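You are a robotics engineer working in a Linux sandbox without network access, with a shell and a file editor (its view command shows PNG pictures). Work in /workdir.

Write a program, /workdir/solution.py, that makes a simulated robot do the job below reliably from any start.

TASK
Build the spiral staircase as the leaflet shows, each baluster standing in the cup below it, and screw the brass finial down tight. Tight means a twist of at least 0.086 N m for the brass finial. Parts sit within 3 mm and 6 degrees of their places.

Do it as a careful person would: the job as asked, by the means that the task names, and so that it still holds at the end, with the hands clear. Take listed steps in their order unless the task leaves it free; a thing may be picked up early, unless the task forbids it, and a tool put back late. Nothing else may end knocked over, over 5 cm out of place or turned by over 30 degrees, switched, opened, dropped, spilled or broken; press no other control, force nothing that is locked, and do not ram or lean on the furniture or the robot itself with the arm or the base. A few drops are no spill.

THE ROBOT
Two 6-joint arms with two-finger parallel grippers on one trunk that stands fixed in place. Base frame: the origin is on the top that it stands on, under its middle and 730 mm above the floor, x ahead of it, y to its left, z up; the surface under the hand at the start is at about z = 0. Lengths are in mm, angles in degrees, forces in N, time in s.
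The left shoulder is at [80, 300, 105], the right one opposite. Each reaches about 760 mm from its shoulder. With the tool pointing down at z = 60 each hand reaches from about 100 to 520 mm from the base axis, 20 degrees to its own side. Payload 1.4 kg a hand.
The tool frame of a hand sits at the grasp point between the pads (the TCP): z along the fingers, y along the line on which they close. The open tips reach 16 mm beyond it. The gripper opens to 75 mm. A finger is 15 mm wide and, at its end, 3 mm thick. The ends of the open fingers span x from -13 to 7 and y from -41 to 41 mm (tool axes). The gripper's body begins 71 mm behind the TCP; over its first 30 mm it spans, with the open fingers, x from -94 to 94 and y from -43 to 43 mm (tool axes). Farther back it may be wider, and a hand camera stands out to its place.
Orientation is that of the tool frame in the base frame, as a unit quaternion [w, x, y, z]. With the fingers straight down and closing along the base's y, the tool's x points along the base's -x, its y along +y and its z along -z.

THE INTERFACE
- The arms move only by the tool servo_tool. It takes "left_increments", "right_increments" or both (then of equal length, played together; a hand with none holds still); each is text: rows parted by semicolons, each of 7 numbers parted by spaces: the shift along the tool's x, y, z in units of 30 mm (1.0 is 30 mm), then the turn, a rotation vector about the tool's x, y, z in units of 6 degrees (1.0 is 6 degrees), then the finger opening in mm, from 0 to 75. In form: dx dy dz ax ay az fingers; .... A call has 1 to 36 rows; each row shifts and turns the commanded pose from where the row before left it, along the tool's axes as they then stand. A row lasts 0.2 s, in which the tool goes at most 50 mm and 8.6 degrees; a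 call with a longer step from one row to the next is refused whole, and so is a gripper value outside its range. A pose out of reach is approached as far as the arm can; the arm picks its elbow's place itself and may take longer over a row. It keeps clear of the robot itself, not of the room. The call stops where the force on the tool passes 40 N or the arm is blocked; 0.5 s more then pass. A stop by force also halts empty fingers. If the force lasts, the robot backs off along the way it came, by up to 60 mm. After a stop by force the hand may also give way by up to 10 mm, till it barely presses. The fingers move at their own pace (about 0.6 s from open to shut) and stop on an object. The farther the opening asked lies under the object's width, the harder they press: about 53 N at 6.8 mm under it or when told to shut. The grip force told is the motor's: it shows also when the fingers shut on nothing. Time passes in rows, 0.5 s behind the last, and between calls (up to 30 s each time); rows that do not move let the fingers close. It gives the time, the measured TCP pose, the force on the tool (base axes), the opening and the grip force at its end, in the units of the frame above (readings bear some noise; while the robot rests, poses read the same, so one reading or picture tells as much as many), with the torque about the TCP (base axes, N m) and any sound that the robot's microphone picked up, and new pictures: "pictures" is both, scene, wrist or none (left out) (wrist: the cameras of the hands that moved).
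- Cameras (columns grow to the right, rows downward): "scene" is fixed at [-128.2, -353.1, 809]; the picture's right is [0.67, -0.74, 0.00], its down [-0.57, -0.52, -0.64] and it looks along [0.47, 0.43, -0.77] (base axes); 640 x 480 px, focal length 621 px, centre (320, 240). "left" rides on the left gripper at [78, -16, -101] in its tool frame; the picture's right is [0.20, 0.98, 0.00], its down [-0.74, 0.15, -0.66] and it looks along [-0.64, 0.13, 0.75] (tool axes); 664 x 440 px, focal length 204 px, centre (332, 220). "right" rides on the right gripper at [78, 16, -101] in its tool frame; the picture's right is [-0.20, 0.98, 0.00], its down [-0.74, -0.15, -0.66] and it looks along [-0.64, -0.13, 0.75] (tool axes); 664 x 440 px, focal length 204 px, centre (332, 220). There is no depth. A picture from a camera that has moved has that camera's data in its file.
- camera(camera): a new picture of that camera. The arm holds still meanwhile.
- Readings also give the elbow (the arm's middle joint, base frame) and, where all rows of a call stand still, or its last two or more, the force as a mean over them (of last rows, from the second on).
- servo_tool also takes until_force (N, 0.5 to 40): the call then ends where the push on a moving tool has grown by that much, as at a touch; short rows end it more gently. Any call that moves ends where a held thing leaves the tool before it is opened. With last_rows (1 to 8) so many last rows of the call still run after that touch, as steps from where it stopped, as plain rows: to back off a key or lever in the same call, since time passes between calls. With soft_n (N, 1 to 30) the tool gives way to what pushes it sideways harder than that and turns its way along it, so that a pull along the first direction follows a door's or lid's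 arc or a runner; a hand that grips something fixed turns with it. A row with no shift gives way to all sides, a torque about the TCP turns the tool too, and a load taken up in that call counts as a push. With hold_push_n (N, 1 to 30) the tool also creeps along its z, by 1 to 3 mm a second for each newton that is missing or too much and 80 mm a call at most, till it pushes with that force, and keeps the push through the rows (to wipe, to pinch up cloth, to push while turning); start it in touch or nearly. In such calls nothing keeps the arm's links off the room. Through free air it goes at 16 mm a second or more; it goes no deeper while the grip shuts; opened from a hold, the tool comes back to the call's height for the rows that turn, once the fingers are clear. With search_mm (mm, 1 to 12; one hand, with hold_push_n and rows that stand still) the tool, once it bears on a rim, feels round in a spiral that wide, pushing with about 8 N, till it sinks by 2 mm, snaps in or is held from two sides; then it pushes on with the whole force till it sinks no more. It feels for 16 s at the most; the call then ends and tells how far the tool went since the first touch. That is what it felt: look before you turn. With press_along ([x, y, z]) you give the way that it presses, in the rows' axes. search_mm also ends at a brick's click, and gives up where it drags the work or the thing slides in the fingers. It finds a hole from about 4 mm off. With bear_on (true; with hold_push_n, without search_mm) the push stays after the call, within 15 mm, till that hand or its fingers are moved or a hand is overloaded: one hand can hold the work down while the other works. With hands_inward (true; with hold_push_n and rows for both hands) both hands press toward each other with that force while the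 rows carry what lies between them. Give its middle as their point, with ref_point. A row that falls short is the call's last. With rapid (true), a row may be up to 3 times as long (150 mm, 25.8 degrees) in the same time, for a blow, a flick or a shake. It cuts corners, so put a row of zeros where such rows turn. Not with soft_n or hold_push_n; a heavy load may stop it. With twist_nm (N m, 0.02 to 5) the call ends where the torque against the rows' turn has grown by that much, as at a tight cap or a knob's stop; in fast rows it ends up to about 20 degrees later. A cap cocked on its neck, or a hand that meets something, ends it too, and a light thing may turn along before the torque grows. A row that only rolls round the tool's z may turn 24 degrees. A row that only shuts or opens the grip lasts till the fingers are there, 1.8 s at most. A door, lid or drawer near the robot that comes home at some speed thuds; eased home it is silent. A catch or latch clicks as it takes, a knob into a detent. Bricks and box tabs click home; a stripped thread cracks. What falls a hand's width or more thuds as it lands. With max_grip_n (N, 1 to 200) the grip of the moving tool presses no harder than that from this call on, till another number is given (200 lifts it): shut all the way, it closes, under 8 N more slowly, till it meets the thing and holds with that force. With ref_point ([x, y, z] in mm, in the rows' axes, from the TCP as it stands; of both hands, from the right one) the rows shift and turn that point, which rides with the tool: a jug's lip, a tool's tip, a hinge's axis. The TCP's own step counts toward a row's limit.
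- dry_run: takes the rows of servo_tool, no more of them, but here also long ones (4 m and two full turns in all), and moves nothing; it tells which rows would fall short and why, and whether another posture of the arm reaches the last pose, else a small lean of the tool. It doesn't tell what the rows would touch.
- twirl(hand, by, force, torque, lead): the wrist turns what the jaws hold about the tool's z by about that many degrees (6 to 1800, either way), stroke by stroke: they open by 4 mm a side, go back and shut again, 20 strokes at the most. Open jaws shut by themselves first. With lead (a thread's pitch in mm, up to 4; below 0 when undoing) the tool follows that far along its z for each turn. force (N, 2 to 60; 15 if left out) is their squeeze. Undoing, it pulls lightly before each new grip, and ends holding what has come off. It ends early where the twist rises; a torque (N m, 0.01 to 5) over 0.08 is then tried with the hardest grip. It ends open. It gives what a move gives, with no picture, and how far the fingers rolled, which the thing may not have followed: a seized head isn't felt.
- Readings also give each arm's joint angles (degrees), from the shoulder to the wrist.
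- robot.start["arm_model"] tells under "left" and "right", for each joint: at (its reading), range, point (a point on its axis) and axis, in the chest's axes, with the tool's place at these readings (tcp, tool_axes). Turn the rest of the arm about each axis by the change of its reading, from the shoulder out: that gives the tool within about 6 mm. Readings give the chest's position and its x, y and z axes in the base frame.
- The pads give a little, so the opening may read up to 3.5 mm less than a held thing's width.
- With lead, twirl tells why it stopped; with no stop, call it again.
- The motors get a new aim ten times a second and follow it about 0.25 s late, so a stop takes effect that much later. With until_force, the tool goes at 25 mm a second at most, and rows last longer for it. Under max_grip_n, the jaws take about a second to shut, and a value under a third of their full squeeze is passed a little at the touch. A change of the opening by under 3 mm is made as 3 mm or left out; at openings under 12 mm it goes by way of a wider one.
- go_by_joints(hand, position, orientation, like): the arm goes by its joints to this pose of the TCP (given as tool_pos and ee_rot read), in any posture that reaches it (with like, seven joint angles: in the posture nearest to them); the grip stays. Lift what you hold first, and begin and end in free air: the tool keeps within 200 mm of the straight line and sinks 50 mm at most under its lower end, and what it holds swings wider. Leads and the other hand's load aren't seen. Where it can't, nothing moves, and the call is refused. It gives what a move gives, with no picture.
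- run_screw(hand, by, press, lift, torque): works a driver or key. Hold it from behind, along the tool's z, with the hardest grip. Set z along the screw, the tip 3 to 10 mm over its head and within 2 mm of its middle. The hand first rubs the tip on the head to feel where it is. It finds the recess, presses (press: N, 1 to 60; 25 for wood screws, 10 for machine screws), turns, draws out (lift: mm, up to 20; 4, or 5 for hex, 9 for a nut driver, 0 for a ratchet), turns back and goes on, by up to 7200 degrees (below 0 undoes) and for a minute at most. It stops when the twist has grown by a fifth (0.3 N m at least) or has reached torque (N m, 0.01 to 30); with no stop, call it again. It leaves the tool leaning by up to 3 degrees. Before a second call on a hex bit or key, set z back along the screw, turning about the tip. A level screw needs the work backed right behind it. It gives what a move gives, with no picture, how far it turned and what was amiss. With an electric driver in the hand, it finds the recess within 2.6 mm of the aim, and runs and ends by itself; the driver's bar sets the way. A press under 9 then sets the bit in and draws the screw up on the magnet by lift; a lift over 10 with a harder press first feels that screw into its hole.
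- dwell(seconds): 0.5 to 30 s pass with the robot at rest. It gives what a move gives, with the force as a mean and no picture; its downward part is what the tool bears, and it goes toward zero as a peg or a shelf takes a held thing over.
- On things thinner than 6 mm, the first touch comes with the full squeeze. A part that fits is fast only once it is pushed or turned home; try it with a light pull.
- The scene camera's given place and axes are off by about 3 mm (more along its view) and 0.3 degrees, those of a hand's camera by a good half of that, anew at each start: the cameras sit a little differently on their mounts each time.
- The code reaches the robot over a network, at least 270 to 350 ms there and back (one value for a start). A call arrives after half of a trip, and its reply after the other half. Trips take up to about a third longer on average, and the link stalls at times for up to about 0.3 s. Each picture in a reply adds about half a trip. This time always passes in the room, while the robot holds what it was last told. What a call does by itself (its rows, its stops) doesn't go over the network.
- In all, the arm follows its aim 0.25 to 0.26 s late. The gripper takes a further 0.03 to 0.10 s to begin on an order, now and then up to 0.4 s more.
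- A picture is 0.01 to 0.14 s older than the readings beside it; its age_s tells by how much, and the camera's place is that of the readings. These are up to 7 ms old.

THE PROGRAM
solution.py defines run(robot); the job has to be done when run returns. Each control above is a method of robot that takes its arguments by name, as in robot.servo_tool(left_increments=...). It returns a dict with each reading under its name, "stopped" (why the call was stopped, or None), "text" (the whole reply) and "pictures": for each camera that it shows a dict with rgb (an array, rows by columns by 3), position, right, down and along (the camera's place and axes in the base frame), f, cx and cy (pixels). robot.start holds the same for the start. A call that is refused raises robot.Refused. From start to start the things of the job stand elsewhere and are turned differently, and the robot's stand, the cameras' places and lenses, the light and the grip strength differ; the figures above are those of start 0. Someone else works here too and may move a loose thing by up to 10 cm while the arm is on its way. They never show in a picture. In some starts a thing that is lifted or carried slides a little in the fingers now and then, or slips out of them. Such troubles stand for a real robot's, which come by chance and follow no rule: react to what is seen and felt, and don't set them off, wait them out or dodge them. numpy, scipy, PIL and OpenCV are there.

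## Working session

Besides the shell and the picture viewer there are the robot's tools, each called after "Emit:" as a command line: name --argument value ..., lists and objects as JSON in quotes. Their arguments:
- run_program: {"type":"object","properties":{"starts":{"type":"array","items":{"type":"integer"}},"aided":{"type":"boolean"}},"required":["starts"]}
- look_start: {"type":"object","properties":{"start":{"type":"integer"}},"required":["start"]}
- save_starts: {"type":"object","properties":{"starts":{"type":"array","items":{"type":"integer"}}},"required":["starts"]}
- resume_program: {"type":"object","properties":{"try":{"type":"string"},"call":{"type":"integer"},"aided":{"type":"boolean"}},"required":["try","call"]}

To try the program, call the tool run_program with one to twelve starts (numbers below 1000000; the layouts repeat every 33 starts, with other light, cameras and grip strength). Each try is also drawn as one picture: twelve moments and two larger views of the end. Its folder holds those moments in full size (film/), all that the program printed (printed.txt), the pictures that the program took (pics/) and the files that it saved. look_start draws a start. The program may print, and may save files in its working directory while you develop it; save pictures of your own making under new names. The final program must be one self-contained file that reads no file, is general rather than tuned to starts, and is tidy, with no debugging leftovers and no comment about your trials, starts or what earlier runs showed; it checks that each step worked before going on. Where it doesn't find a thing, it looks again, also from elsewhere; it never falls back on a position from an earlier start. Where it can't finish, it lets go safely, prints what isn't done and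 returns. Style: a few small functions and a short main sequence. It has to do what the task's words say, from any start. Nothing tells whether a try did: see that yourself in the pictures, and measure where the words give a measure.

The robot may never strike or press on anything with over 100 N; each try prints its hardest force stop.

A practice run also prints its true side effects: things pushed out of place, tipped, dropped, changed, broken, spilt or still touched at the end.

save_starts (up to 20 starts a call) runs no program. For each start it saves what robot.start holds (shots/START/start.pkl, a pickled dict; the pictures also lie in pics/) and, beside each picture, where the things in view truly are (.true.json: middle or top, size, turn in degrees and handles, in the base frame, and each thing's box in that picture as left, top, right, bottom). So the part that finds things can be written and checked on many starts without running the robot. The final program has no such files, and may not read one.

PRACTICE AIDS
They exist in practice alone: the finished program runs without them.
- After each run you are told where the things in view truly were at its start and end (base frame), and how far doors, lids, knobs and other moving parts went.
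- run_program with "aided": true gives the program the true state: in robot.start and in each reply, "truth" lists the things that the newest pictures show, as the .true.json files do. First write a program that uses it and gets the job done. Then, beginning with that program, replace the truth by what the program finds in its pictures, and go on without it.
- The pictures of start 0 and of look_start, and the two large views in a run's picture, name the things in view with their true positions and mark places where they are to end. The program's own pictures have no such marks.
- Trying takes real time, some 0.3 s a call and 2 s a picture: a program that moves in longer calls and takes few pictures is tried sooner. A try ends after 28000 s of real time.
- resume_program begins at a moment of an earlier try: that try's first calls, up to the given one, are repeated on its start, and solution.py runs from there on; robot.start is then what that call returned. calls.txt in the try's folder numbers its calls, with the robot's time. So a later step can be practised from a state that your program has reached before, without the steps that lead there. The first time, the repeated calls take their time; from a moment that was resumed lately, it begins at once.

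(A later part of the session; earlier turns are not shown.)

```bash
cd /workdir && cat src/h_work.py
```

```text
# ---------------------------------------------------------------- taking and putting down

SQUEEZE = 40.0


def hiders(parts, pose):
    """The solids of those parts that stand near enough to a pose to hide what is there."""
    return [(part.kind.solids, part.pose) for part in parts if norm((part.pose - pose)[:3, 3]) < 130]


def across(view, prior, pose):
    """The pose, put as far from the camera as the prior: one view does not tell how far off a round thing is."""
    ray = unit(pose[:3, 3] - view.eye)
    return shift(*ray * (ray @ (prior - pose)[:3, 3])) @ pose


def in_hand(arm, view, edges):
    """The pose of the held part, by its edges in a view."""
    doubt = [2.5, 1.5, 2.5, 1.5, 0.4 if arm.load.kind is FINIAL else 2.5, 1.5]
    hand = fuse([(view, 0, (place(arm.grasp, edges[0]), *edges[1:]))], [arm.pose()], [doubt])[0]
    return across(view, arm.pose() @ arm.grasp, hand @ arm.grasp) if arm.load.kind.round else hand @ arm.grasp


def trace_load(arm, view, others):
    """Fits the held part's outline, also where the part has slid or turned in the fingers."""
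    def best(motions):
        fits = [trace(view, kind.solids, arm.pose() @ motion @ arm.load.pose, [2, 2, 2, 3, 3, 3], 8, others) for motion in motions]
        return max(fits, key=lambda fit: fit[1])

    kind, axis = arm.load.kind, arm.load.pose[:3, 2]
    slides = [shift(*by * axis) for by in (-5, 5)]
    turns = [turn(*by * round_) for round_ in (axis, np.eye(3)[1]) for by in (-30, -20, -10, 10, 20, 30)]
    found = best([np.eye(4)])
    for motions, gain in ((slides, 0.06), (turns, 0.12)):
        if found[1] < kind.share and (moved := best(motions))[1] > max(found[1] + gain, kind.share):
            found = moved
            arm.load.pose = arm.grasp = inv(arm.pose()) @ (across(view, arm.pose() @ arm.load.pose, moved[0]) if kind.round else moved[0])
            arm.rehold()
    return found


def sink(arm, by):
    """Corrects how far off the held part is, where it shows higher by so much than a touch tells."""
    ray = unit((arm.load.pose - arm.mount)[:3, 3])
    slope = arm.pose()[2, :3] @ ray
    arm.load.pose = arm.grasp = shift(*-ray * by * slope / max(slope ** 2, 0.15)) @ arm.load.pose


def refit(room, arm, part, close=False):
    """Corrects the pose of a loose part by a look from the hand, only a little if that is close. Tells whether it is there."""
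    view, others = arm.look(), hiders(without(room.parts, part), part.pose)
    doubt = [3, 3, 0.2, 0.3, 0.3, 3] if part.lying() else [3, 3, 1.5, *([0.3, 0.3, 1] if close and room.over_base(part) else [2, 2, 3])]
    fits = [trace(view, part.kind.at_rest, guess, doubt, 5 if close else 13, others) for guess in either_way(part.kind, part.pose)]
    pose, share, _ = fits[-1] if fits[-1][1] > fits[0][1] + (0.2 if close else 0.07) else fits[0]
    if close and (room.over_base(part) or (part.kind.round and not part.lying())):
        pose = across(view, part.pose, pose)
    there = share > (0.46 if part.kind.round else 0.63)
    part.pose = pose if there else part.pose
    return there


def approach(room, arm, part, grip):
    """Brings the open fingers round a part, looking at it on the way."""
    arm.grip(grip.opening)
    axis = part.pose[:3, 2]
    far = room.comfort(arm, [backed(part.pose @ grip.pose, distance) for distance in (60, 80)]).min() > 10
    room.travel(arm, arm.solve(backed(part.pose @ grip.pose, 80 if far else STANDOFF)))
    part.lost = True  # unless all goes well from here on
    if not refit(room, arm, part):
        raise Trouble(f"the {part.kind.name} is not where it was")
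    for distance in (STANDOFF, 10, 0)[not far:]:
        if axis @ part.pose[:3, 2] < 0:
            part.lost = False
            raise Trouble(f"the {part.kind.name} lies the other way round")
        arm.reach(backed(part.pose @ grip.pose, distance), max(distance / 4, 2))
        if distance:
            refit(room, arm, part, True)
    if arm.lag() > 6 and not part.lying():
        back_off(arm)
        raise Trouble(f"the fingers do not get round the {part.kind.name}")


def take(room, arm, part, grip, threaded=False):
    """Picks a part up and measures how it lies in the fingers."""
    room.failures[grip] += 1
    approach(room, arm, part, grip)
    goal = arm.goal()
    if part.lying():  # fingertips on the table tell how deep it lies between them
        arm.tremble(arm.line(shift(z=-4 - arm.tips(goal)) @ goal, 2))
        goal = shift(z=arm.tips(arm.pose()) + part.kind.rests[1][2, 3] - part.middle()[2]) @ goal
    arm.grasp = shift(*(inv(arm.pose()) @ goal)[:3, 3] * [1, 0, 1]) @ inv(grip.held.pose)
    arm.grip(0, SQUEEZE)
    room.loose.remove(part)
    arm.load, arm.hold, arm.threaded, arm.mishaps = Part(part.kind, arm.grasp), grip.held, threaded, 0
    arm.tremble(arm.line(shift(z=LOW if threaded else LIFT / 2) @ arm.goal(), 2.5))
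    if not threaded:
        arm.settle(arm.line(shift(z=LIFT / 2) @ arm.goal()))
    view, expected = arm.look(), arm.pose() @ arm.load.pose
    _, share, edges = trace_load(arm, view, hiders(room.parts, expected))
    if share < part.kind.share - 0.08:
        arm.mishaps += 1
        raise Trouble(f"the {part.kind.name} lies askew in the fingers")
    arm.load.pose = arm.grasp = inv(arm.pose()) @ in_hand(arm, view, edges)
    if part.lying():
        sink(arm, (arm.pose() @ arm.load.pose - expected)[2, 3])
    room.failures[grip] -= 1


def back_off(arm):
    """Draws the hand back and up, as far as the joints allow."""
    path = arm.solve(between(arm.goal(), backed(arm.goal(), STANDOFF)))
    arm.settle(path[slack(path) > -6])


def let_go(room, arm):
    """Opens the fingers and backs off. The part is among the loose ones again, and lost until it has been seen."""
    part, arm.load, arm.threaded = Part(arm.load.kind, arm.pose() @ arm.load.pose, lost=True), None, False
    room.loose.append(part)
    arm.grip(arm.hold.opening)
    back_off(arm)
    return part


def put_down(room, arm, pose):
    """Lays the held part on the table."""
    goal = pose @ inv(arm.load.pose)
    goal[2, 3] -= place(pose, arm.load.kind.corners)[:, 2].min()
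    room.travel(arm, arm.solve(shift(z=45) @ goal))
    arm.reach(shift(z=10) @ goal)
    arm.tremble(arm.line(shift(z=-1) @ goal, 2))
    part = let_go(room, arm)
    part.topple()
    part.lost = not refit(room, arm, part)


def restage(room, arm, part, grip, pose):
    """Moves a part to where the left hand can do better with it."""
    take(room, arm, part, grip)
    put_down(room, arm, pose)


def set_aside(room, arm):
    """Lays the held part on a free place of the table."""
    _, _, pose = Plan(room, arm.load.kind, room.parts).best_place(arm, [arm.hold], [0], room.parts)
    if pose is None:
        raise Trouble(f"there is no place for the {arm.load.kind.name}")
    put_down(room, arm, pose)


# ---------------------------------------------------------------- bringing a part to its seat

def outlines(room, part, below):
    """Corrects a part's pose by a look from the left hand. Gives the view, its edges, and pose and edges of a part below it."""
    left, hold = room.left, room.left.hold
    view, near = left.look(), hiders(without(without(room.parts, below), part), part.pose)
    behind = [*near, (below.kind.solids, below.pose)]
    pose, share, edges = trace_load(left, view, behind) if left.load else trace(view, part.kind.solids, part.pose, [2] * 6, 8, behind)
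    if left.hold is not hold:
        raise Trouble(f"the {part.kind.name} has turned in the fingers")
    mark, mark_share, mark_edges = trace(view, below.kind.seated, below.pose, [2, 2, 1, 0.1, 0.1, 2], 10,
                                         [*near, (part.kind.solids, pose)])
    part.lost = share < 0.3
    if part.lost:
        raise Trouble(f"the {part.kind.name} is not where it should be")
    part.pose = in_hand(left, view, edges) if left.load else pose
    return view, edges, *((mark, mark_edges) if mark_share > 0.3 else (below.pose, None))


def sight_entry(room, part):
    """Looks at a part near the pole's tip and corrects its pose. Gives its seat as it shows from there."""
    (seat, entry), tip = room.next_seat(part.kind), room.base @ shift(z=POLE)
    rod = Kind("pole", 0, [post((0, 0, 0), 2.8, -min(110, entry), 0, BRASS)], [(0, 0, 0, 3)])
    mark = room.built[-1] if part.kind is FINIAL else Part(rod, tip)
    view, _, found, edges = outlines(room, part, mark)
    if edges is None or len(edges[0]) < 20:
        return sight(room, part, False)
    return shift(*(across(view, tip, found @ inv(mark.pose) @ tip) - tip)[:3, 3]) @ seat


def sight(room, part, threaded):
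    """Looks at a part near its seat and corrects its pose and the base's. Gives the seat as it shows from there."""
    (seat, entry), below = room.next_seat(part.kind), room.built[-1 if len(room.built) > 2 else 0]
    view, edges, mark, mark_edges = outlines(room, part, below)
    tiles = tile_edges(view, mark @ inv(below.pose) @ room.base)
    off, height, angle = standing(mark @ inv(below.pose) @ seat, part.pose)
    threaded = threaded or (off < 6 and height < entry - 1)
    if not threaded and mark_edges is None:
        raise Trouble("the base is not where it should be")
    sightings = [(view, index, found) for index, found in enumerate((tiles, mark_edges, edges)[:2 + threaded]) if found is not None]
    if sightings:
        poses = [room.base, below.pose, seat @ shift(z=height) @ turn(z=angle)]
        doubts = [[2, 2, 1, 0.3, 0.3, 2], [0.1, 0.1, 0.1, 0.2, 0.2, 0.1 if below.kind is BASE else 2], [0.3, 0.3, 3, 2, 2, 3]]
        base, mark, pose = fuse(sightings, poses, doubts, stacked=3)
        part.pose, seat = pose if threaded else part.pose, mark @ inv(below.pose) @ seat
        room.move_base(levelled(base))
    return seat


def sight_load(room, at_entry=False):
    """Looks how the held part lies in the left hand. Gives its seat, and how it stands to that."""
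    left = room.left
    part = Part(left.load.kind, left.pose() @ left.load.pose)
    seat = sight_entry(room, part) if at_entry else sight(room, part, left.threaded)
    left.load.pose = inv(left.pose()) @ part.pose
    return seat, standing(seat, part.pose)


def over(arm, seat, height, angle):
    """The tool pose that holds the load at some height and turn over its seat."""
    return seat @ shift(z=height) @ turn(z=angle) @ inv(arm.load.pose)


def touch_down(room, plan, angle):
    """Stands the newel post on the tiles, or the sleeve's or the finial's rim on the pole's tip, beside its place.

    Level with what it stands on, it shows how far off it is."""
    left, on_pole = room.left, plan.kind is not NEWEL
    seat, hover = sight_load(room, on_pole)[0], plan.entry + HOVER
    level, aside, bearings = (plan.entry, 5.5, (90, -90)) if on_pole else (0, 17, (60, 90, 120, -60, -90, -120))
    spots = [seat @ shift(*polar(aside, angle + by, 0)) for by in bearings]
    spot = max((spot for spot in spots if abs((inv(room.base) @ spot)[:2, 3]).max() < 68),
               key=lambda spot: room.comfort(left, over(left, spot, level, angle)))
    left.reach(over(left, spot, hover, angle))
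    free = left.lag()
    for depth in (5, 9, 13, 17):
        left.tremble(left.line(over(left, spot, level - depth, angle), 2))
        if left.lag() > free + 4:
            _, (_, height, _) = sight_load(room, on_pole)
            sink(left, np.clip(height - level, -8, 8))
            break
    left.settle(left.line(over(left, spot, hover, angle)))
    left.reach(over(left, room.next_seat(plan.kind)[0], hover, angle))


def thread(room, plan, angle):
    """Sets the held part over the pole's tip or into its socket, trying nearer and farther if it does not go on."""
    left, depth, on_pole = room.left, max(plan.entry - 11, plan.kind.proud - 3), plan.kind is not NEWEL
    hover = over(left, plan.seat, plan.entry + HOVER, angle)
    room.travel(left, left.solve(shift(z=18 * (room.comfort(left, shift(z=18) @ hover) > 3)) @ hover))
    left.trim()
    left.reach(hover)
    if plan.kind.round:
        touch_down(room, plan, angle)
    away = unit((plan.seat - left.pose() @ left.mount)[:3, 3] * [1, 1, 0])
    for farther in (0, 2, -2, 3.5, -3.5, 0):
        for look in range(3):
            seat = shift(*farther * away) @ sight_load(room, on_pole)[0]
            if look and standing(seat, left.pose() @ left.load.pose)[0] < 1:
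                break
            left.reach(over(left, seat, plan.entry + 5, angle), 1.2)
        left.tremble(left.line(over(left, seat, depth, angle), 1))
        seat, (off, height, _) = sight_load(room, on_pole)
        if off < (4.5 if plan.kind is FINIAL else 6) and -4 < height < depth + 5:
            left.threaded, left.mishaps = True, 0
            return depth
        left.reach(shift(z=plan.entry + 8 - depth) @ left.goal())
    raise Trouble(f"the {plan.kind.name} does not go on")


def lower(room, seat, way):
    """Carries the held part along the pole through (height, turn) steps.

    A bore that drags bends the arm upward and then jams, so the part leans against that, and anew wherever it binds."""
    left, done, outward = room.left, 0, turn(z=bearing(seat[:3, 3] - room.left.root))
    offset = (inv(seat) @ left.pose() @ left.load.pose)[:2, 3]
    steps = [step for start, end in zip(way, way[1:])
             for step in np.linspace(start, end, int(max(abs(end - start) / [4, 3])) + 2)[1:]]

    def poses(stretch, lean):
        return [about(place(seat, (0, 0, height + 8)), turn(*place(outward, (*lean, 0)) * min(height / 25, 1)))
                @ over(left, seat @ shift(*offset * min(height / max(way[0, 0], 25), 1)), height, angle) for height, angle in stretch]

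    for tries, lean in enumerate([(0, 0.7), (0, 1.6), (1.2, 1.2), (-1.2, 1.2), (0, 2.5), (2, 0.5), (-2, 0.5), (0, -0.5)]):
        if tries:
            left.tremble(left.line(poses([steps[done]], lean)[0], 4))
        while done < len(steps):
            left.follow(shaken(left.rows(poses((steps + steps[-1:] * 3)[done:done + 4], lean))))
            if left.lag() > 8:
                break
            done += 4
        else:
            return left.settle()
        done = int(np.clip(done + 2 - left.lag() // 4, 0, len(steps) - 1))
    left.tremble(left.line(poses([steps[done]], (0, 0))[0], 4))
    raise Trouble(f"the {left.load.kind.name} sticks on the pole")


def set_home(room, angle):
    """Sets the held part down from just over its seat. At a turn of zero, the baluster's foot feels for its cup."""
    left, kind = room.left, room.left.load.kind
    most = 0.7 if left.hold.pose[1, 2] > 0.5 else 8  # seen from behind, the turn shows smaller than it is
    for _ in range(3):
        seat, (_, _, now) = sight_load(room)
        by = np.clip(wrap(angle - now), -8, most)
        turned = standing(seat, left.goal() @ left.load.pose)[2] + by
        if kind.round or abs(by) < 2.5:
            break
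        left.settle(left.line(over(left, seat, LOW, turned)))
    feel = 0 if angle or kind.round else 1.2
    ahead, behind = (over(left, seat, kind.proud - 2.5, turned + aside) for aside in (feel, -feel))
    left.tremble(left.rows([*between(left.goal(), ahead, 1), *between(ahead, behind, 0.5)]))


def accept(room, part, seat):
    """Counts a part as built if its bore and, on a tread or the landing, the baluster's foot are in their places."""
    kind, first = part.kind, len(room.built) == 2
    sag = np.eye(4) if kind.round else about((0, 0, RISE / 2), turn(-1, 0.3) if first else turn(-0.3, 1.9))
    (off, height, angle), tilt = standing(seat, part.pose), (inv(seat @ sag) @ part.pose)[2]
    in_cup = tilt[2] > 0.996 if kind.round else abs(angle) < 3.9 and REACH * tilt[0] + height / 2 < 1.8
    if off < (5.5 if kind.round else 3) and -3.5 < height < kind.proud + 3.5 and in_cup:
        room.loose.remove(part)
        room.built.append(Part(kind, room.next_seat(kind)[0] @ sag))
    return part not in room.loose


def install(room, plan):
    """Brings the held part from anywhere down to its seat, or as near to it as this grip allows."""
    left, begun = room.left, room.left.threaded
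    if begun and left.mishaps:
        sight_load(room)
    cost, way = plan.way_on()
    if begun:
        way = np.vstack([standing(plan.seat, left.pose() @ left.load.pose)[1:], *([way] if cost < np.inf else [])])
    elif cost == np.inf or left.mishaps > (3 if plan.kind in (NEWEL, SLEEVE) else 1):
        return set_aside(room, left)
    else:
        way = np.minimum(way, [thread(room, plan, way[0, 1]), np.inf])
    if plan.kind not in (NEWEL, FINIAL):
        lower(room, room.next_seat(plan.kind)[0], np.vstack([way, (LOW, way[-1, 1])]))
    if plan.kind not in (NEWEL, FINIAL) or begun:
        set_home(room, way[-1, 1])
    part = let_go(room, left)
    accept(room, part, sight(room, part, True))


def advance(room, kind):
    """Takes the next step toward having a part of this kind in its place. One that lies on the base comes first."""
    for arm in room.arms:
        arm.rehold()
    if room.right.load:
        set_aside(room, room.right)
    room.park(room.right)
    parts = [part for part in room.loose if part.kind is kind]
    begun = [part for part in parts if room.over_base(part)][:1]
    if room.missing(kind) and not room.left.load and not (parts and room.failures[kind] > 2):
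        room.failures[kind] += 1
        return search(room, kind, room.base[:3, 3])
    if begun and kind.round and accept(room, begun[0], room.next_seat(kind)[0]):
        return
    for room.margin in MARGINS if room.left.mishaps and not room.left.load else MARGINS[:-1]:
        plan = Plan(room, kind, [part for part in room.parts if part not in begun])
        if room.left.load:
            if plan.way_on()[0] < np.inf:
                return install(room, plan)
        elif pick := plan.best_pick(begun or parts):
            return take(room, room.left, *pick, plan.threaded(pick[0].pose))
        elif plan.possible() and not (begun and plan.threaded(begun[0].pose)):
            room.park(room.left)
            if move := plan.best_restaging(begun or parts):
                return restage(room, *move)
    if not room.left.load:
        parts[room.dice.integers(len(parts))].lost = True
        raise Trouble(f"neither hand can get at the next {kind.name}")
    install(room, plan)


# ---------------------------------------------------------------- screwing the finial down

TWIST = 0.15  # N m at which a stroke ends
WRENCH = tool((0, 0, 13), 0, 56) @ shift(z=-7)  # the tool's pose in the frame of the finial's seat


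def orbit(room):
    """The tool poses of the longest clockwise stroke round the finial that is clear."""
    left, centre = room.left, room.built[-1].pose[:3, 3]
    poses = shift(*centre) @ joint_turns(2, bearing(centre - left.root) + np.arange(57, -58, -6)) @ WRENCH
    clear = room.comfort(left, [poses, backed(poses, STANDOFF)], opening=34, parts=room.built[:-1]).min(0) > MARGINS[0]
    poses = max((poses[run][clear[run]] for run in np.split(np.arange(len(poses)), np.flatnonzero(~clear))), key=len)
    if len(poses) < 6:
        raise Trouble("there is no room to turn the finial")
    return poses


def find_axis(room):
    """Looks at the finial from both ends of the stroke. Gives the gap that is left under it."""
    left, poses, (sleeve, finial), sightings = room.left, backed(orbit(room), STANDOFF), room.built[-2:], []
    left.hold = FINIAL.grips[0]
    left.grip(34)
    room.travel(left, left.solve(poses[-1]))
    for path in (poses[-1:], poses[::-1]):
        left.settle(left.rows(path))
        view = left.look()
        for index, part in enumerate((finial, sleeve)):
            pose = part.pose @ shift(z=3 * (part is finial))
            _, share, edges = trace(view, part.kind.solids, pose, [4, 4, 3, 0.1, 0.1, 1], 12, hiders(without(room.built, part), pose))
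            if share > 0.3:
                sightings.append((view, index, edges))
    if sum(index == 0 for _, index, _ in sightings) < 2:
        raise Trouble("the finial is not where it should be")
    top, below = fuse(sightings, [finial.pose @ shift(z=3), sleeve.pose], [[5, 5, 3, 0.1, 0.1, 1]] * 2, [0.5, 0.5, 0.5, 0.1, 0.1, 0.1])
    room.move_base(shift(*(top - finial.pose)[:2, 3]) @ room.base)
    return (top - below)[2, 3] - SLEEVE.height


def stroke(arm, poses):
    """Grips the finial, turns it through the poses and lets go. Tells whether the twist has ended the turn."""
    arm.grip(0, 45)
    if not arm.holding():
        raise Trouble("the fingers have missed the finial")
    path = np.array(arm.rows(shift(z=-1) @ poses))
    try:
        arm.follow((path[1:] + 0.8 * FRICTION * np.clip(np.diff(path, axis=0) / 0.3, -1, 1))[:7], twist_nm=TWIST)
    except Trouble:
        if "torque" not in (arm.reply["stopped"] or ""):
            raise
        arm.droop, droop = np.zeros(6), arm.droop
        arm.grip(34)
        arm.anchor()
        arm.droop = droop
        return True
    arm.follow(shaken([*path[7:], path[-1], path[-1]]))
    arm.grip(34)
    return False


def tighten(room):
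    """Screws the finial down until two strokes in a row end at the twist, with no gap left under it."""
    left, stops = room.left, 0
    for _ in range(16):
        gap = find_axis(room)
        if stops >= 2 and gap < 2.5:
            return
        poses, stops = orbit(room), 0
        left.reach(poses[0])
        for _ in range(5):
            stops = stops + 1 if stroke(left, poses) else 0
            here = np.argmin(norm(left.solve(poses) - left.aim, axis=1))
            left.settle(left.rows(poses[here::-1]))
            if stops >= 2:
                break
        back_off(left)
    raise Trouble("the finial does not get tight")


def untwist(room):
    """Turns the landing, and by their balusters the treads, back against the way in which the finial drags them."""
    left, landing, others = room.left, room.built[-3], without(room.built, room.built[-3])
    costs = access(room, left, LANDING, landing.pose @ joint_turns(2, [-5, 5]), LANDING.grips, others, 0).sum(0)
    if costs.min() == np.inf:
        raise Trouble("the landing is out of reach")
    grip = LANDING.grips[costs.argmin()]
    approach(room, left, landing, grip)
    left.grip(0, 15)
    left.tremble(left.line(about(room.base[:3, 3], turn(z=8)) @ left.goal(), 1.5))
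    left.grip(grip.opening)
    back_off(left)
    refit(room, left, landing, True)
```

```bash
cd /workdir && cat src/i_main.py src/f_survey.py
```

```text
# ---------------------------------------------------------------- the job

def steady(room, arm):
    """After trouble: lets go of what has slipped or will not move on the pole, or else backs off."""
    arm.reply, arm.mishaps = room.robot.dwell(seconds=0.5), arm.mishaps + 1
    if arm.load and (not arm.holding() or (arm.threaded and arm.mishaps > 3)):
        arm.aim = arm.reading()
        let_go(room, arm)
    elif arm.load and not arm.threaded and arm.goal()[2, 3] < 320:
        arm.settle(arm.line(shift(z=25) @ arm.goal()))
    elif not arm.load and arm.opening == 0:
        arm.grip(40)
        back_off(arm)


def find_lost(room):
    """Looks for whatever is not where it was."""
    if room.built[0].lost and not room.left.threaded:
        relocate(room)
        room.built[0].lost = False
    for part in [part for part in room.loose if part.lost]:
        room.loose.remove(part)
        search(room, part.kind, part.middle())


def attempt(room, step, *arguments):
    """Does a step. Tells whether that went without trouble, and tidies up if not."""
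    try:
        find_lost(room)
        room.shunned, room.margin = [], MARGINS[0]
        step(room, *arguments)
        return True
    except Trouble as trouble:
        print(f"Trouble: {trouble}.")
    room.built[0].lost = True
    for arm in room.arms:
        with suppress(Trouble):
            steady(room, arm)
    return False


def build(room):
    """Puts the parts in place in their order, and tightens the finial."""
    for number, kind in enumerate(ORDER, 1):
        for _ in range(18):
            if len(room.built) <= number:
                attempt(room, advance, kind)
        if len(room.built) <= number:
            raise Trouble(f"part {number}, a {kind.name}, and those after it are not in place")
    for step in (tighten, untwist, tighten):
        if not any(attempt(room, step) for _ in range(4)) and step is tighten:
            raise Trouble("the finial is not tight")


def run(robot):
    room = Room(robot)
    try:
        survey(room)
        build(room)
        print("The staircase is built and the finial is tight.")
    except Trouble as trouble:
        print(f"Not done: {trouble}.")
    for arm in room.arms:
        with suppress(Trouble):
            if arm.load:
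                (let_go if arm.threaded else set_aside)(room, arm)
            room.park(arm)
# ---------------------------------------------------------------- looking round

HIGH = 75.0  # the hand keeps above this while it is not known where everything lies


def viewpoints(room, arm, target, near, far, floor):
    """Joint positions from which an arm's camera sees a point past its own fingers and what they hold."""
    poses, eye, wide = [], arm.mount[:3, 3], 40 if arm.load else 25
    held = unit(arm.load.beads()[:, :3] - eye) if arm.load else np.empty((0, 3))
    for heading, lean, across, below, distance in room.dice.uniform([-70, 0, -wide, 8, near], [70, 75, wide, wide - 3, far], (900, 5)):
        hand, ray = tool((0, 0, 0), bearing(target - arm.root) + heading, lean), (turn(x=across) @ turn(y=-below))[:3, 2]
        if (held @ ray < 0.955).all() and hand[2, :3] @ ray < -0.33:
            poses.append(shift(*target - place(hand, eye + ray * distance)) @ hand)
    joints = arm.solve(np.reshape(poses, (-1, 4, 4)))
    return joints[(room.clearance(arm, joints, load=arm.load, floor=floor) > 28) & (slack(joints) > 4)]


def tour(room, arm, target, count):
    """Views of the place that target() tells, from postures as unlike each other as can be."""
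    visited = [arm.aim]
    for _ in range(count):
        choices = viewpoints(room, arm, target(), 170, 400 if arm is room.left else 480, HIGH)
        if len(choices):
            visited.append(choices[np.argmax(norm(choices[:, None] - np.array(visited), axis=2).min(1))])
            with suppress(Trouble):
                room.travel(arm, visited[-1], HIGH)
                yield arm.look()


def sweep(room, arm, azimuths, views):
    """Looks over the table from close to an arm's foot, minding the wall as it comes into view."""
    for azimuth in azimuths:
        room.walls = find_walls(views)
        goal = arm.solve(tool(arm.root + polar(160, azimuth, 195), azimuth, 12))
        with suppress(Trouble):
            if room.clearance(arm, goal)[0] > 20:
                room.travel(arm, goal, 150)
                views.append(arm.look())
    room.park(arm)


def study(room, arm, views, count):
    """Calibrates an arm on the base's tiles. The base may be moved meanwhile."""
    sightings, bases = [], [room.base]
    earlier = [view for view in views if view.arm is arm and arm is room.left]
    for view in chain(earlier, tour(room, arm, lambda: room.base[:3, 3], 2 * count)):
        views += [view] * (view not in views)
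        seen = see_base(arm.place_view(view), room.built)
        if seen is not None:
            sighting = view.joints, inv(view.pose) @ seen
            alike = max(range(len(bases)), key=lambda i: (bases[i][:3, 0] @ seen[:3, 0] > 0.8, i))
            moved = calibrate(arm, [*sightings, (*sighting, len(bases))], [*bases, flat(seen)])
            stayed = calibrate(arm, [*sightings, (*sighting, alike)], bases)
            index, bases = (len(bases), moved[0]) if moved[1] + 15 < stayed[1] else (alike, stayed[0])
            sightings.append((*sighting, index))
            bases = [flat(base) for base in calibrate(arm, sightings, bases)[0]]
            room.move_base(bases[index])
        if len(sightings) >= count and sightings[-1][2] == sightings[-2][2]:
            break
    room.park(arm)
    if len(sightings) < 2 and arm is room.left:
        raise Trouble("the left camera does not make out the base")


def rise(arm):
    """Lifts a hand straight up, then draws it in over everything."""
    arm.anchor()
    position = arm.pose()[:3, 3]
    outward = bearing(position - arm.root)
    arm.follow(arm.line(tool([*position[:2], 140], bearing(-arm.pose()[:3, 0]), 5)))
    arm.grip(20)
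    arm.follow(arm.line(tool([*position[:2], 270], outward, 38), 25))
    arm.follow(arm.line(tool(arm.root + polar(180, outward, 270), outward, 38), 25))


def survey(room):
    """Finds the base, what stands round it and the loose parts, and calibrates both arms."""
    views = [room.scene(), room.left.look(), room.right.look()]
    for arm in room.arms:
        rise(arm)
    sweep(room, room.left, (0, 35, 70, -35, -70), views)
    sweep(room, room.right, (60, 25, -10), views)
    base = next((seen for view in views for seen in [see_base(view, [])] if seen is not None), None)
    if base is None:
        raise Trouble("the base is nowhere to be seen")
    room.built.append(Part(BASE, flat(base)))
    views = views[1:]
    for arm, count in ((room.left, 10), (room.right, 5)):
        room.walls = find_walls([view.arm.place_view(view) for view in views], room.base)
        study(room, arm, views, count)
    room.walls = find_walls([view.arm.place_view(view) for view in views], room.base)
    for corner in ((250, -250), (-220, -50), (0, 220), (-150, -300), (0, 0)):
        find_parts(room, views, room.base[:2, 3], 450)
        if not any(room.missing(kind) for kind in ORDER):
            break
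        views += look_round(room, room.base[:3, 3] + [*corner, 0], 3)


def look_round(room, target, count):
    """Views of a place by either hand: the left one, if that gets near enough."""
    views = []
    for arm in room.arms:
        if len(views) < count and (arm is room.right or norm(target - arm.root) < 600):
            if not arm.load:
                arm.grip(20)
            views += tour(room, arm, lambda: target, count)
            room.park(arm)
    return views


def find_on_pole(room, views, kind):
    """Adds a part to the room if the views show it anywhere on the pole, or in its socket."""
    seat, entry = room.next_seat(kind)
    pose, _ = max((match(room, views, kind, place(seat, (0, 0, height)), kind.rests[:1]) for height in np.arange(0, entry, 5)),
                  key=lambda guess: guess[1])
    pose, share = verify(views, kind, pose, [(part.kind.solids, part.pose) for part in room.built[-4:]])
    off, height, _ = standing(seat, pose)
    if share > kind.share and off < 5.5 and height > -4:
        room.loose.append(Part(kind, pose))


def search(room, kind, last):
    """Looks for a missing part: on the pole, round where it last was, then all over the table."""
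    for extent, corner in ((180, None), (450, (-200, 0)), (450, (0, -250)), (450, (0, 220)), (450, (220, -250))):
        target = np.array([*last[:2], 0]) if corner is None else room.base[:3, 3] + [*corner, 0]
        room.shunned = [place(room.base, string((0, 0, 20), (0, 0, POLE + 20), 66, 30))]
        views = look_round(room, target, 5)
        if views and kind is ORDER[len(room.built) - 1]:
            find_on_pole(room, views, kind)
        for fallen in (False, True) if views else ():
            find_parts(room, views, target, extent, fallen)
        if not room.missing(kind):
            return
    raise Trouble(f"a {kind.name} is nowhere to be seen")


def relocate(room):
    """Finds the base anew: a view has to agree with where it was, or with another view."""
    room.shunned, known = [place(room.base, string((0, 0, 20), (0, 0, POLE), 90, 30))], [room.base]
    for arm in room.arms:
        for seen in (see_base(view, room.built, 12) for view in tour(room, arm, lambda: room.base[:3, 3], 6)):
            if seen is not None:
                if any(norm((seen - pose)[:2, 3]) < 6 and norm(rotation(inv(pose) @ seen)) < 5 for pose in known):
                    room.move_base(levelled(seen))
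                    return room.park(room.right)
                known.append(seen)
        room.park(arm)
    raise Trouble("the base is nowhere to be seen")
```

```bash
cd /workdir && cat src/d_room.py src/g_plan.py
```

```text
# ---------------------------------------------------------------- keeping clear of things

LINK_BEADS = [[(-20, 0, -75, 48), (0, 0, 0, 52)],
              [(0, 0, -205, 42), (0, 0, -150, 36), (0, 0, -100, 36), (0, 0, -55, 48), (0, 0, 0, 58)],
              [(-205, 0, -15, 50), (-155, 0, 0, 36), (-105, 0, 0, 36), (-55, 0, 0, 42), (0, 0, 0, 60)],
              [(68, 0, 2, 48)],
              [(-44, 0, -125, 42), (-44, 0, -170, 42)]]
HAND_BEADS = [(-44, 0, -85, 66), (-22, 0, -45, 60), (0, 0, 0, 44)]
MAST = np.vstack([(0, 0, 15, 50), (0, 0, 60, 50), string((-10, 0, 100), (-110, 0, 520), 42, 35)])
BEHIND = string((-215, -500, 185), (-215, 700, 185), 70, 50)  # where an elbow would meet what stands behind the robot


def arm_beads(arm, joints):
    """Beads round an arm's links and its camera (the last four), and the tool's pose."""
    frames = arm.frames(joints)
    camera = [(x, -18 * arm.side, -116, radius) for x, radius in ((10, 12), (35, 12), (60, 12), (90, 24))]
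    groups = [place(frame, beads) for frame, beads in zip(frames, LINK_BEADS)]
    return np.concatenate([*groups, place(frames[-1], camera)], -2), frames[-1]


def bead_gaps(beads, others):
    """For each set of beads, the narrowest gap to the other beads."""
    beads, others = np.float32(beads), np.float32(others)
    squares = ((beads[..., :3] ** 2).sum(-1)[..., None] + (others[..., None, :, :3] ** 2).sum(-1)
               - 2 * beads[..., :3] @ np.swapaxes(others[..., :3], -1, -2))
    return ((np.sqrt(abs(squares)) - others[..., None, :, 3]).min(-1) - beads[..., 3]).min(-1)


def plane_gaps(beads, planes):
    """For each set of beads, the narrowest gap to the convex body that the planes bound."""
    planes = np.asarray(planes, float)
    return ((beads[..., :3] @ planes[:, :3].T + planes[:, 3]).max(-1) - beads[..., 3]).min(-1)


def hand_gaps(beads, poses, opening):
    """For each tool pose and its set of beads, the narrowest gap between them and the hand."""
    local = place(inv(poses), beads)
    rows, columns = np.nonzero((abs(local[..., :3] - [-44, 0, -60]) - local[..., 3:] < [72, 75, 96]).all(-1))
    gaps = np.full(len(poses), 40.0)
    for solid in hand_solids(opening):
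        np.minimum.at(gaps, rows, plane_gaps(local[rows, columns, None], solid.planes))
    return gaps


def widening(gaps):
    """The gaps that a way has to keep as it leaves its first position, however narrow that is."""
    first, steps = np.minimum(gaps[0], max(gaps[0].min(), 3)), np.arange(len(gaps))[:, None]
    return np.minimum(np.minimum(np.maximum(first, 3) + 8 * steps / steps[-1], first + 2 * steps) - 1, 14)


def trail(before, end):
    """The chain of nodes that a shortest-path search found to the end."""
    return [end] if before[end] < 0 else [*trail(before, before[end]), end]


class Room:
    """The arms, and everything that they have to keep clear of."""

    def __init__(self, robot):
        self.robot, self.dice = robot, np.random.default_rng(0)
        self.left, self.right = self.arms = Arm(robot, "left"), Arm(robot, "right")
        self.loose, self.built, self.walls, self.failures = [], [], [], Counter()
        self.margin = 3  # the least comfort that plans allow
        self.shunned = []  # beads round each space in which something may be that has not been found

    @property
    def base(self):
        return self.built[0].pose

    @property
    def parts(self):
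        return self.built + self.loose

    def missing(self, kind):
        known = [*self.parts, *(arm.load for arm in self.arms if arm.load)]
        return ORDER.count(kind) - sum(part.kind is kind for part in known)

    def over_base(self, part):
        return abs(place(inv(self.base), part.middle())[:2]).max() < 75

    def scene(self):
        return View(self.robot.camera(camera="scene")["pictures"]["scene"])

    def move_base(self, pose):
        motion = pose @ inv(self.base)
        for part in self.built:
            part.pose = motion @ part.pose

    def next_seat(self, kind):
        """Where the next part belongs, and how far above that it meets the socket or the pole."""
        if kind is NEWEL:
            return self.base @ shift(*polar(REACH, SOCKET, 0)), 10.0
        height = sum(part.kind.height for part in self.built[2:])
        return self.base @ shift(z=height) @ turn(z=FIRST_CUP + PITCH * len(self.built[2:])), POLE - height

    def gaps(self, arm, joints, opening=None, load=None, parts=None, floor=-8):
        """For each joint position, the gaps to all sorts of obstacles. load: a part with its pose in the tool's frame."""
        joints, opening = np.atleast_2d(joints), round(arm.opening if opening is None else opening)
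        other = self.right if arm is self.left else self.left
        others, other_pose = arm_beads(other, other.aim)
        others = np.vstack([others, place(other_pose, HAND_BEADS), *([place(other_pose, other.load.beads())] if other.load else [])])
        things = np.vstack([place(arm.stand, MAST), place(arm.stand, BEHIND), others + [0, 0, 0, 25],
                            *(part.beads() for part in (self.parts if parts is None else parts))])
        corners = np.pad(np.vstack([solid.corners for solid in hand_solids(opening)]), ((0, 0), (0, 1)))
        gaps = np.full((len(joints), 4 + len(self.shunned) + len(self.walls)), -99.0)
        possible = np.flatnonzero(slack(joints) >= 0.5)
        for first in range(0, len(possible), 64):
            beads, poses = arm_beads(arm, joints[possible[first:first + 64]])
            moving = beads[:, 2:] if load is None else np.hstack([beads[:, 2:], place(poses, load.beads())])
            outermost = np.hstack([moving, place(poses, corners)])
            gaps[possible[first:first + 64]] = np.transpose([
                *(np.minimum(bead_gaps(moving, group), hand_gaps(group, poses, opening)) for group in (things, *self.shunned)),
                np.minimum(bead_gaps(moving[:, 13:], beads[:, :6]), hand_gaps(beads[:, :6], poses, opening)) - 8,
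                plane_gaps(outermost[:, 9:], [(0, 0, 1, -floor)]), plane_gaps(beads[:, 2:], [(0, 0, 1, -12)]),
                *(plane_gaps(outermost, wall) for wall in self.walls)])
        return gaps

    def clearance(self, arm, joints, **options):
        return self.gaps(arm, joints, **options).min(1)

    def comfort(self, arm, poses, **options):
        """For any array of tool poses, the lesser of the gap to other things and the play left in the joints."""
        joints = arm.solve(poses).reshape(-1, 6)
        return np.minimum(self.clearance(arm, joints, **options), 2 * slack(joints) - 4).reshape(np.shape(poses)[:-2])

    def route(self, arm, goal, floor, extra, leeway):
        """Joint positions by which straight moves lead to the goal, or None.

        extra: the number of additional stops near each end; leeway: by how much the gaps may be narrower than usual."""
        @lru_cache(maxsize=None)
        def free(i, j):
            way = np.linspace(stops[i], stops[j], int(abs(stops[i] - stops[j]).max() / 2.5) + 2)
            gaps = self.gaps(arm, way, load=arm.load, floor=floor)
            return (gaps + leeway >= np.minimum(widening(gaps), widening(gaps[::-1])[::-1])).all()

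        stops = arm.solve([tool(arm.root + polar(radius, azimuth, z), azimuth, lean) for azimuth in range(-100, 101, 20)
                           for radius in (170, 250, 340, 430) for z, lean in ((160, 10), (240, 30), (320, 45), (270, 70))])
        for end in (arm.aim, goal) if extra else ():
            poses = [shift(*self.dice.normal(0, 0.4 * far, 3)) @ backed(arm.frames(end)[-1], far) for far in np.linspace(15, 90, extra)]
            stops = np.vstack([stops, arm.solve(poses), self.dice.normal(end, 14, (extra, 6))])
        stops = stops[self.clearance(arm, stops, load=arm.load, floor=floor) + 2 * leeway > 15]
        stops = np.clip([arm.aim, *stops, goal], LOWEST + 1, HIGHEST - 1)
        lengths = norm(stops[:, None] - stops, axis=2) + 10
        for _ in range(600):
            way = trail(dijkstra(lengths, indices=0, return_predecessors=True)[1], len(stops) - 1)
            blocked = [leg for leg in zip(way, way[1:]) if not free(*leg)]
            if not blocked:
                return stops[way] if way[0] == 0 else None
            lengths[tuple(np.transpose(blocked))] = 0

    def travel(self, arm, goal, floor=20):
        """Takes the arm to a joint position and lets it come to rest there."""
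        for extra, leeway in ((0, 0), (60, 0), (60, 3), (60, 6))[:2 + 2 * bool(arm.mishaps)]:
            route = self.route(arm, arm.checked([goal])[0], floor, extra, leeway)
            if route is not None:
                arm.anchor()
                return arm.settle([row for start, end in zip(route, route[1:]) for row in (*arm.swing(start, end), end)])
        raise Trouble(f"the {arm.name} arm finds no free way")

    def park(self, arm):
        """Folds an arm out of the other's way, if it can get there."""
        places = arm.solve([tool(arm.root + polar(180, arm.side * azimuth, 250), arm.side * azimuth, 35) for azimuth in (20, 0, -20)])
        goal = places[np.argmax(self.clearance(arm, places, load=arm.load) > 20)]
        if abs(goal - arm.aim).max() > 1:
            with suppress(Trouble):
                self.travel(arm, goal)


# ---------------------------------------------------------------- choosing grips and ways

MARGINS = (3, 1, -1, -3, -9)  # the least comfort allowed; the narrower ones only where nothing else is possible
STANDOFF = 36.0  # how far from a grip the hand begins and ends
LIFT, HOVER, LOW = 45.0, 12.0, 7.0  # heights of a held part over the table, over an entry and over its seat
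USELESS = 3000  # the cost of laying a part where the left hand cannot take it
TURNS = np.arange(-150.0, 261, 5)  # by which a part on the pole may stand ahead of its place


def without(parts, part):
    return [other for other in parts if other is not part]


def strain(comfort, margin):
    return np.where(comfort > margin, (np.maximum(14 - comfort, 0) / 2.5) ** 2 + 10 * np.maximum(3 - comfort, 0), np.inf)


@lru_cache(maxsize=None)
def fits_round(kind, grip):
    """Whether the open hand gets to a grip without touching the part itself."""
    poses = np.array([backed(grip.pose, d) for d in np.linspace(0, STANDOFF, 4)])
    return hand_gaps(kind.beads, poses, grip.opening).min() > 2.5


def access(room, arm, kind, poses, choices, others, lift=LIFT):
    """The cost of getting to a part and lifting it, for each of its poses and each of some grips."""
    costs = np.full((len(poses), len(choices)), np.inf)
    for opening in {grip.opening for grip in choices}:
        same = np.array([grip.opening == opening and (grip is arm.hold or fits_round(kind, grip)) for grip in choices])
        tools = np.array(poses)[:, None] @ np.array([grip.pose for grip in choices])[same]
        coming = room.comfort(arm, [backed(tools, d) for d in np.linspace(0, STANDOFF, 4)], opening=opening, parts=others)
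        going = room.comfort(arm, [shift(z=h) @ tools for h in (lift / 2, lift)], opening=opening - 10, parts=others)
        costs[:, same] = strain(np.vstack([coming, going]).min(0), room.margin)
    return costs + [grip.cost + 15 * room.failures[grip] for grip in choices]


def standing(seat, pose):
    """How a part stands to its seat: how far off the axis, how high, and by how much it is turned."""
    local = inv(seat) @ pose
    return norm(local[:2, 3]), local[2, 3], wrap(bearing(local[:3, 0]) - 80) + 80


class Plan:
    """The ways in which the left hand can bring the next part to its seat."""

    def __init__(self, room, kind, others):
        self.room, self.kind, self.others, self.grids = room, kind, others, {}
        self.seat, self.entry = room.next_seat(kind)
        self.grips = [grip for grip in kind.grips if grip.held is grip]
        self.release = self.releasing(self.grips)
        whim = 8 * room.left.mishaps * (1 + np.cos(TURNS / 20 + room.dice.uniform(0, 7)))  # after trouble, from another side
        self.remaining = whim if kind.round else np.where(TURNS, np.inf, 0)  # the cost of seating a part that rests at a turn
        for here in np.flatnonzero((TURNS >= 10) & (TURNS <= 200) & (not kind.round)):
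            way = np.arange(here, np.argmin(abs(TURNS)) - 1, -1)
            costs = self.release[here] + np.maximum.accumulate(self.release[way]) + self.remaining[way, None]
            self.remaining[here] = costs.min() + 35

    def releasing(self, grips):
        """The cost of letting go at the seat, for each turn and each grip. The camera has to see under a round part."""
        left, seats = self.room.left, self.seat @ joint_turns(2, TURNS)
        costs = access(self.room, left, self.kind, seats, grips, self.others, LOW)
        if self.kind is NEWEL:
            eyes = (seats[:, None] @ np.array([grip.pose for grip in grips]) @ left.mount)[..., :3, 3]
            sight = np.pad(np.linspace(eyes, self.seat[:3, 3], 20, axis=2), [(0, 0)] * 3 + [(0, 1)])
            hiding = np.vstack([MAST, *(part.beads() for part in self.room.loose if part.kind is not NEWEL)])
            costs += 3 * np.maximum(18 - bead_gaps(sight, hiding), 0)
        return np.where([self.kind.round and grip.pose[2, 0] > 0 for grip in grips], np.inf, costs)

    def threaded(self, pose):
        """Whether a part in this pose is on the pole or in its socket."""
        off, height, _ = standing(self.seat, pose)
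        return off < 5.5 and height < self.entry - 2 and pose[2, 2] > 0.98

    def grid(self, grip):
        """The (height, turn) steps through which a grip can carry the part, and the strain of each."""
        heights = np.linspace(LOW, self.entry + HOVER, round(self.entry / 12) + 2)
        steps = np.stack(np.meshgrid(heights, TURNS, indexing="ij"), -1).reshape(-1, 2)
        if not self.kind.round:  # low down, the rail has to stay ahead of the baluster before it
            steps = steps[(abs(steps[:, 1] - 103) < 100) | (steps[:, 0] > 62) | (steps == [LOW, 0]).all(1)]
        poses = self.seat @ joint_turns(2, steps[:, 1])
        poses[:, :3, 3] += steps[:, :1] * self.seat[:3, 2]
        comfort = self.room.comfort(self.room.left, poses @ grip.pose, opening=grip.opening - 10, parts=self.others)
        strains = strain(comfort, self.room.margin)
        return steps[strains < np.inf], strains[strains < np.inf]

    def way_down(self, grip, pose=None):
        """The cost and the steps of the best way to just over the seat: from a pose on the pole, or from over the entry."""
        endings = self.remaining + (self.release[:, self.grips.index(grip)] if grip in self.grips else self.releasing([grip])[:, 0])
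        if endings.min() == np.inf:
            return np.inf, None
        steps, strains = self.grids[grip] = self.grids.get(grip) or self.grid(grip)
        first = steps[:, 0] > self.entry + HOVER - 1
        if pose is not None:
            _, height, angle = standing(self.seat, pose)
            first = (abs(steps - [max(height, LOW), 0 if height < 20 and -25 < angle < 0 else angle]) < [7, 3]).all(1)
            endings = np.where((TURNS > max(angle - 10, 0)) & (height < 20 and not self.kind.round), np.inf, endings)
        if not first.any():
            return np.inf, None
        apart = abs(steps[:, None] - steps) / [12, 5]
        lengths = (apart < 1.4).all(2) * (norm(apart, axis=2) * (1 + strains) / 10 + (first * strains)[:, None])
        lengths, before, _ = dijkstra(lengths, indices=np.flatnonzero(first), return_predecessors=True, min_only=True)
        costs = np.where(steps[:, 0] == LOW, lengths + endings[np.searchsorted(TURNS, steps[:, 1])], np.inf)
        return costs.min(), steps[trail(before, costs.argmin())]

    @lru_cache(maxsize=200)
    def placing(self, grip):
        return self.way_down(grip)[0]

    def way_on(self):
        """The same for the part in the hand."""
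        left = self.room.left
        return self.way_down(left.hold, left.pose() @ left.load.pose if left.threaded else None)

    def possible(self):
        return any(self.placing(grip) < np.inf for grip in self.grips)

    def taking(self, poses, others, dead_end=np.inf):
        """The cost of the whole step for each pose of a loose part and each of its grips."""
        costs = access(self.room, self.room.left, self.kind, poses, self.kind.grips, others)
        costs[:, [grip.held is not grip and not self.kind.round for grip in self.kind.grips]] = np.inf
        return costs + [min(self.placing(grip.held), dead_end) if column.min() < np.inf else 0
                        for grip, column in zip(self.kind.grips, costs.T)]

    def retaking(self, pose):
        """The same for a part that is on the pole already."""
        costs = access(self.room, self.room.left, self.kind, [pose], self.kind.grips, self.others, LOW)
        return costs + [self.way_down(grip.held, pose @ grip.pose @ inv(grip.held.pose))[0]
                        if cost < np.inf and grip.cost == grip.held.cost else np.inf for grip, cost in zip(self.kind.grips, costs[0])]

    def best_pick(self, parts):
        """The loose part to take next and the grip for it, or None."""
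        costs = np.vstack([self.retaking(part.pose) if self.threaded(part.pose)
                           else self.taking([part.pose], without(self.others, part)) for part in parts])
        part, grip = np.unravel_index(costs.argmin(), costs.shape)
        return (parts[part], self.kind.grips[grip]) if costs.min() < np.inf else None

    def best_restaging(self, parts):
        """The arm, part, grip and new resting pose of the best way to put a part within the left hand's means, or None."""
        options = []
        for arm, part in product(self.room.arms, parts):
            others, fallen = without(self.others, part), part.side() > 1
            choices = self.kind.grips + SPARE_GRIPS * (fallen or (self.room.margin < MARGINS[0] and not self.kind.round))
            costs = access(self.room, arm, self.kind, [part.pose], choices, others)[0]
            best = np.argsort(costs)[:min(80 if fallen else 12, (costs < np.inf).sum())]
            options += [(*self.best_place(arm, [choices[i] for i in best], costs[best], others, side * fallen), arm, part)
                        for side in range(1, part.side() + 1)]
        cost, grip, pose, arm, part = min(options, key=lambda option: option[0])
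        return (arm, part, grip, pose) if cost < USELESS else None

    def best_place(self, arm, choices, first_costs, others, side=0):
        """The cost, grip and pose for laying a part down, if need be a little tilted. A fallen one is turned onto the given side."""
        kind, best = self.kind, (np.inf, None, None)
        spots = free_spots(self.room, arm, others)[:8 if side else 24] if choices else ()
        for tried, (tilt, spot) in enumerate(product((0, 0.2, 0.2), spots)):
            if best[0] < (np.inf if tilt else min(first_costs) + 15 * (tried - 1)):
                break
            rest = kind.resting(kind.rests[side or 1][2, :3] + self.room.dice.normal(0, tilt, 3))
            rest = shift(*-place(rest, kind.skeleton[:, :3]).mean(0)[:2]) @ rest
            poses = shift(*spot) @ joint_turns(2, np.arange(0, 360, 20)) @ rest
            costs = access(self.room, arm, kind, poses, [grip.held for grip in choices], others) + first_costs
            poses, costs = poses[costs.min(1) < np.inf], costs[costs.min(1) < np.inf]
            if len(poses):
                costs += self.taking(poses, others, 300 + 200 * side).min(1, initial=400 + 200 * side if side else USELESS)[:, None]
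                costs += self.room.dice.uniform(0, 90 * (side > 1), (len(poses), 1))
                pose, grip = np.unravel_index(costs.argmin(), costs.shape)
                best = min(best, (costs.min() + 300 * tilt, choices[grip], poses[pose]), key=lambda option: option[0])
        return best


def free_spots(room, arm, others):
    """Places on the table that an arm reaches: first those just in front of the robot, and of those the roomiest."""
    spots = np.array([(x, y, 0) for x in (130, 170, 250, 330) for y in range(-200, 641, 40)], float)
    beads = np.c_[spots + [0, 0, 40], np.full(len(spots), 55)][:, None]
    gaps = np.min([bead_gaps(beads, np.vstack([MAST, *(part.beads() for part in others)])),
                   *(plane_gaps(beads, wall) for wall in room.walls),
                   norm(spots - room.left.root, axis=1) - 170, 600 - norm(spots - arm.root, axis=1)], 0)
    return spots[gaps > 0][np.argsort(1000 * (spots[:, 0] > 200)[gaps > 0] - gaps[gaps > 0])]
```

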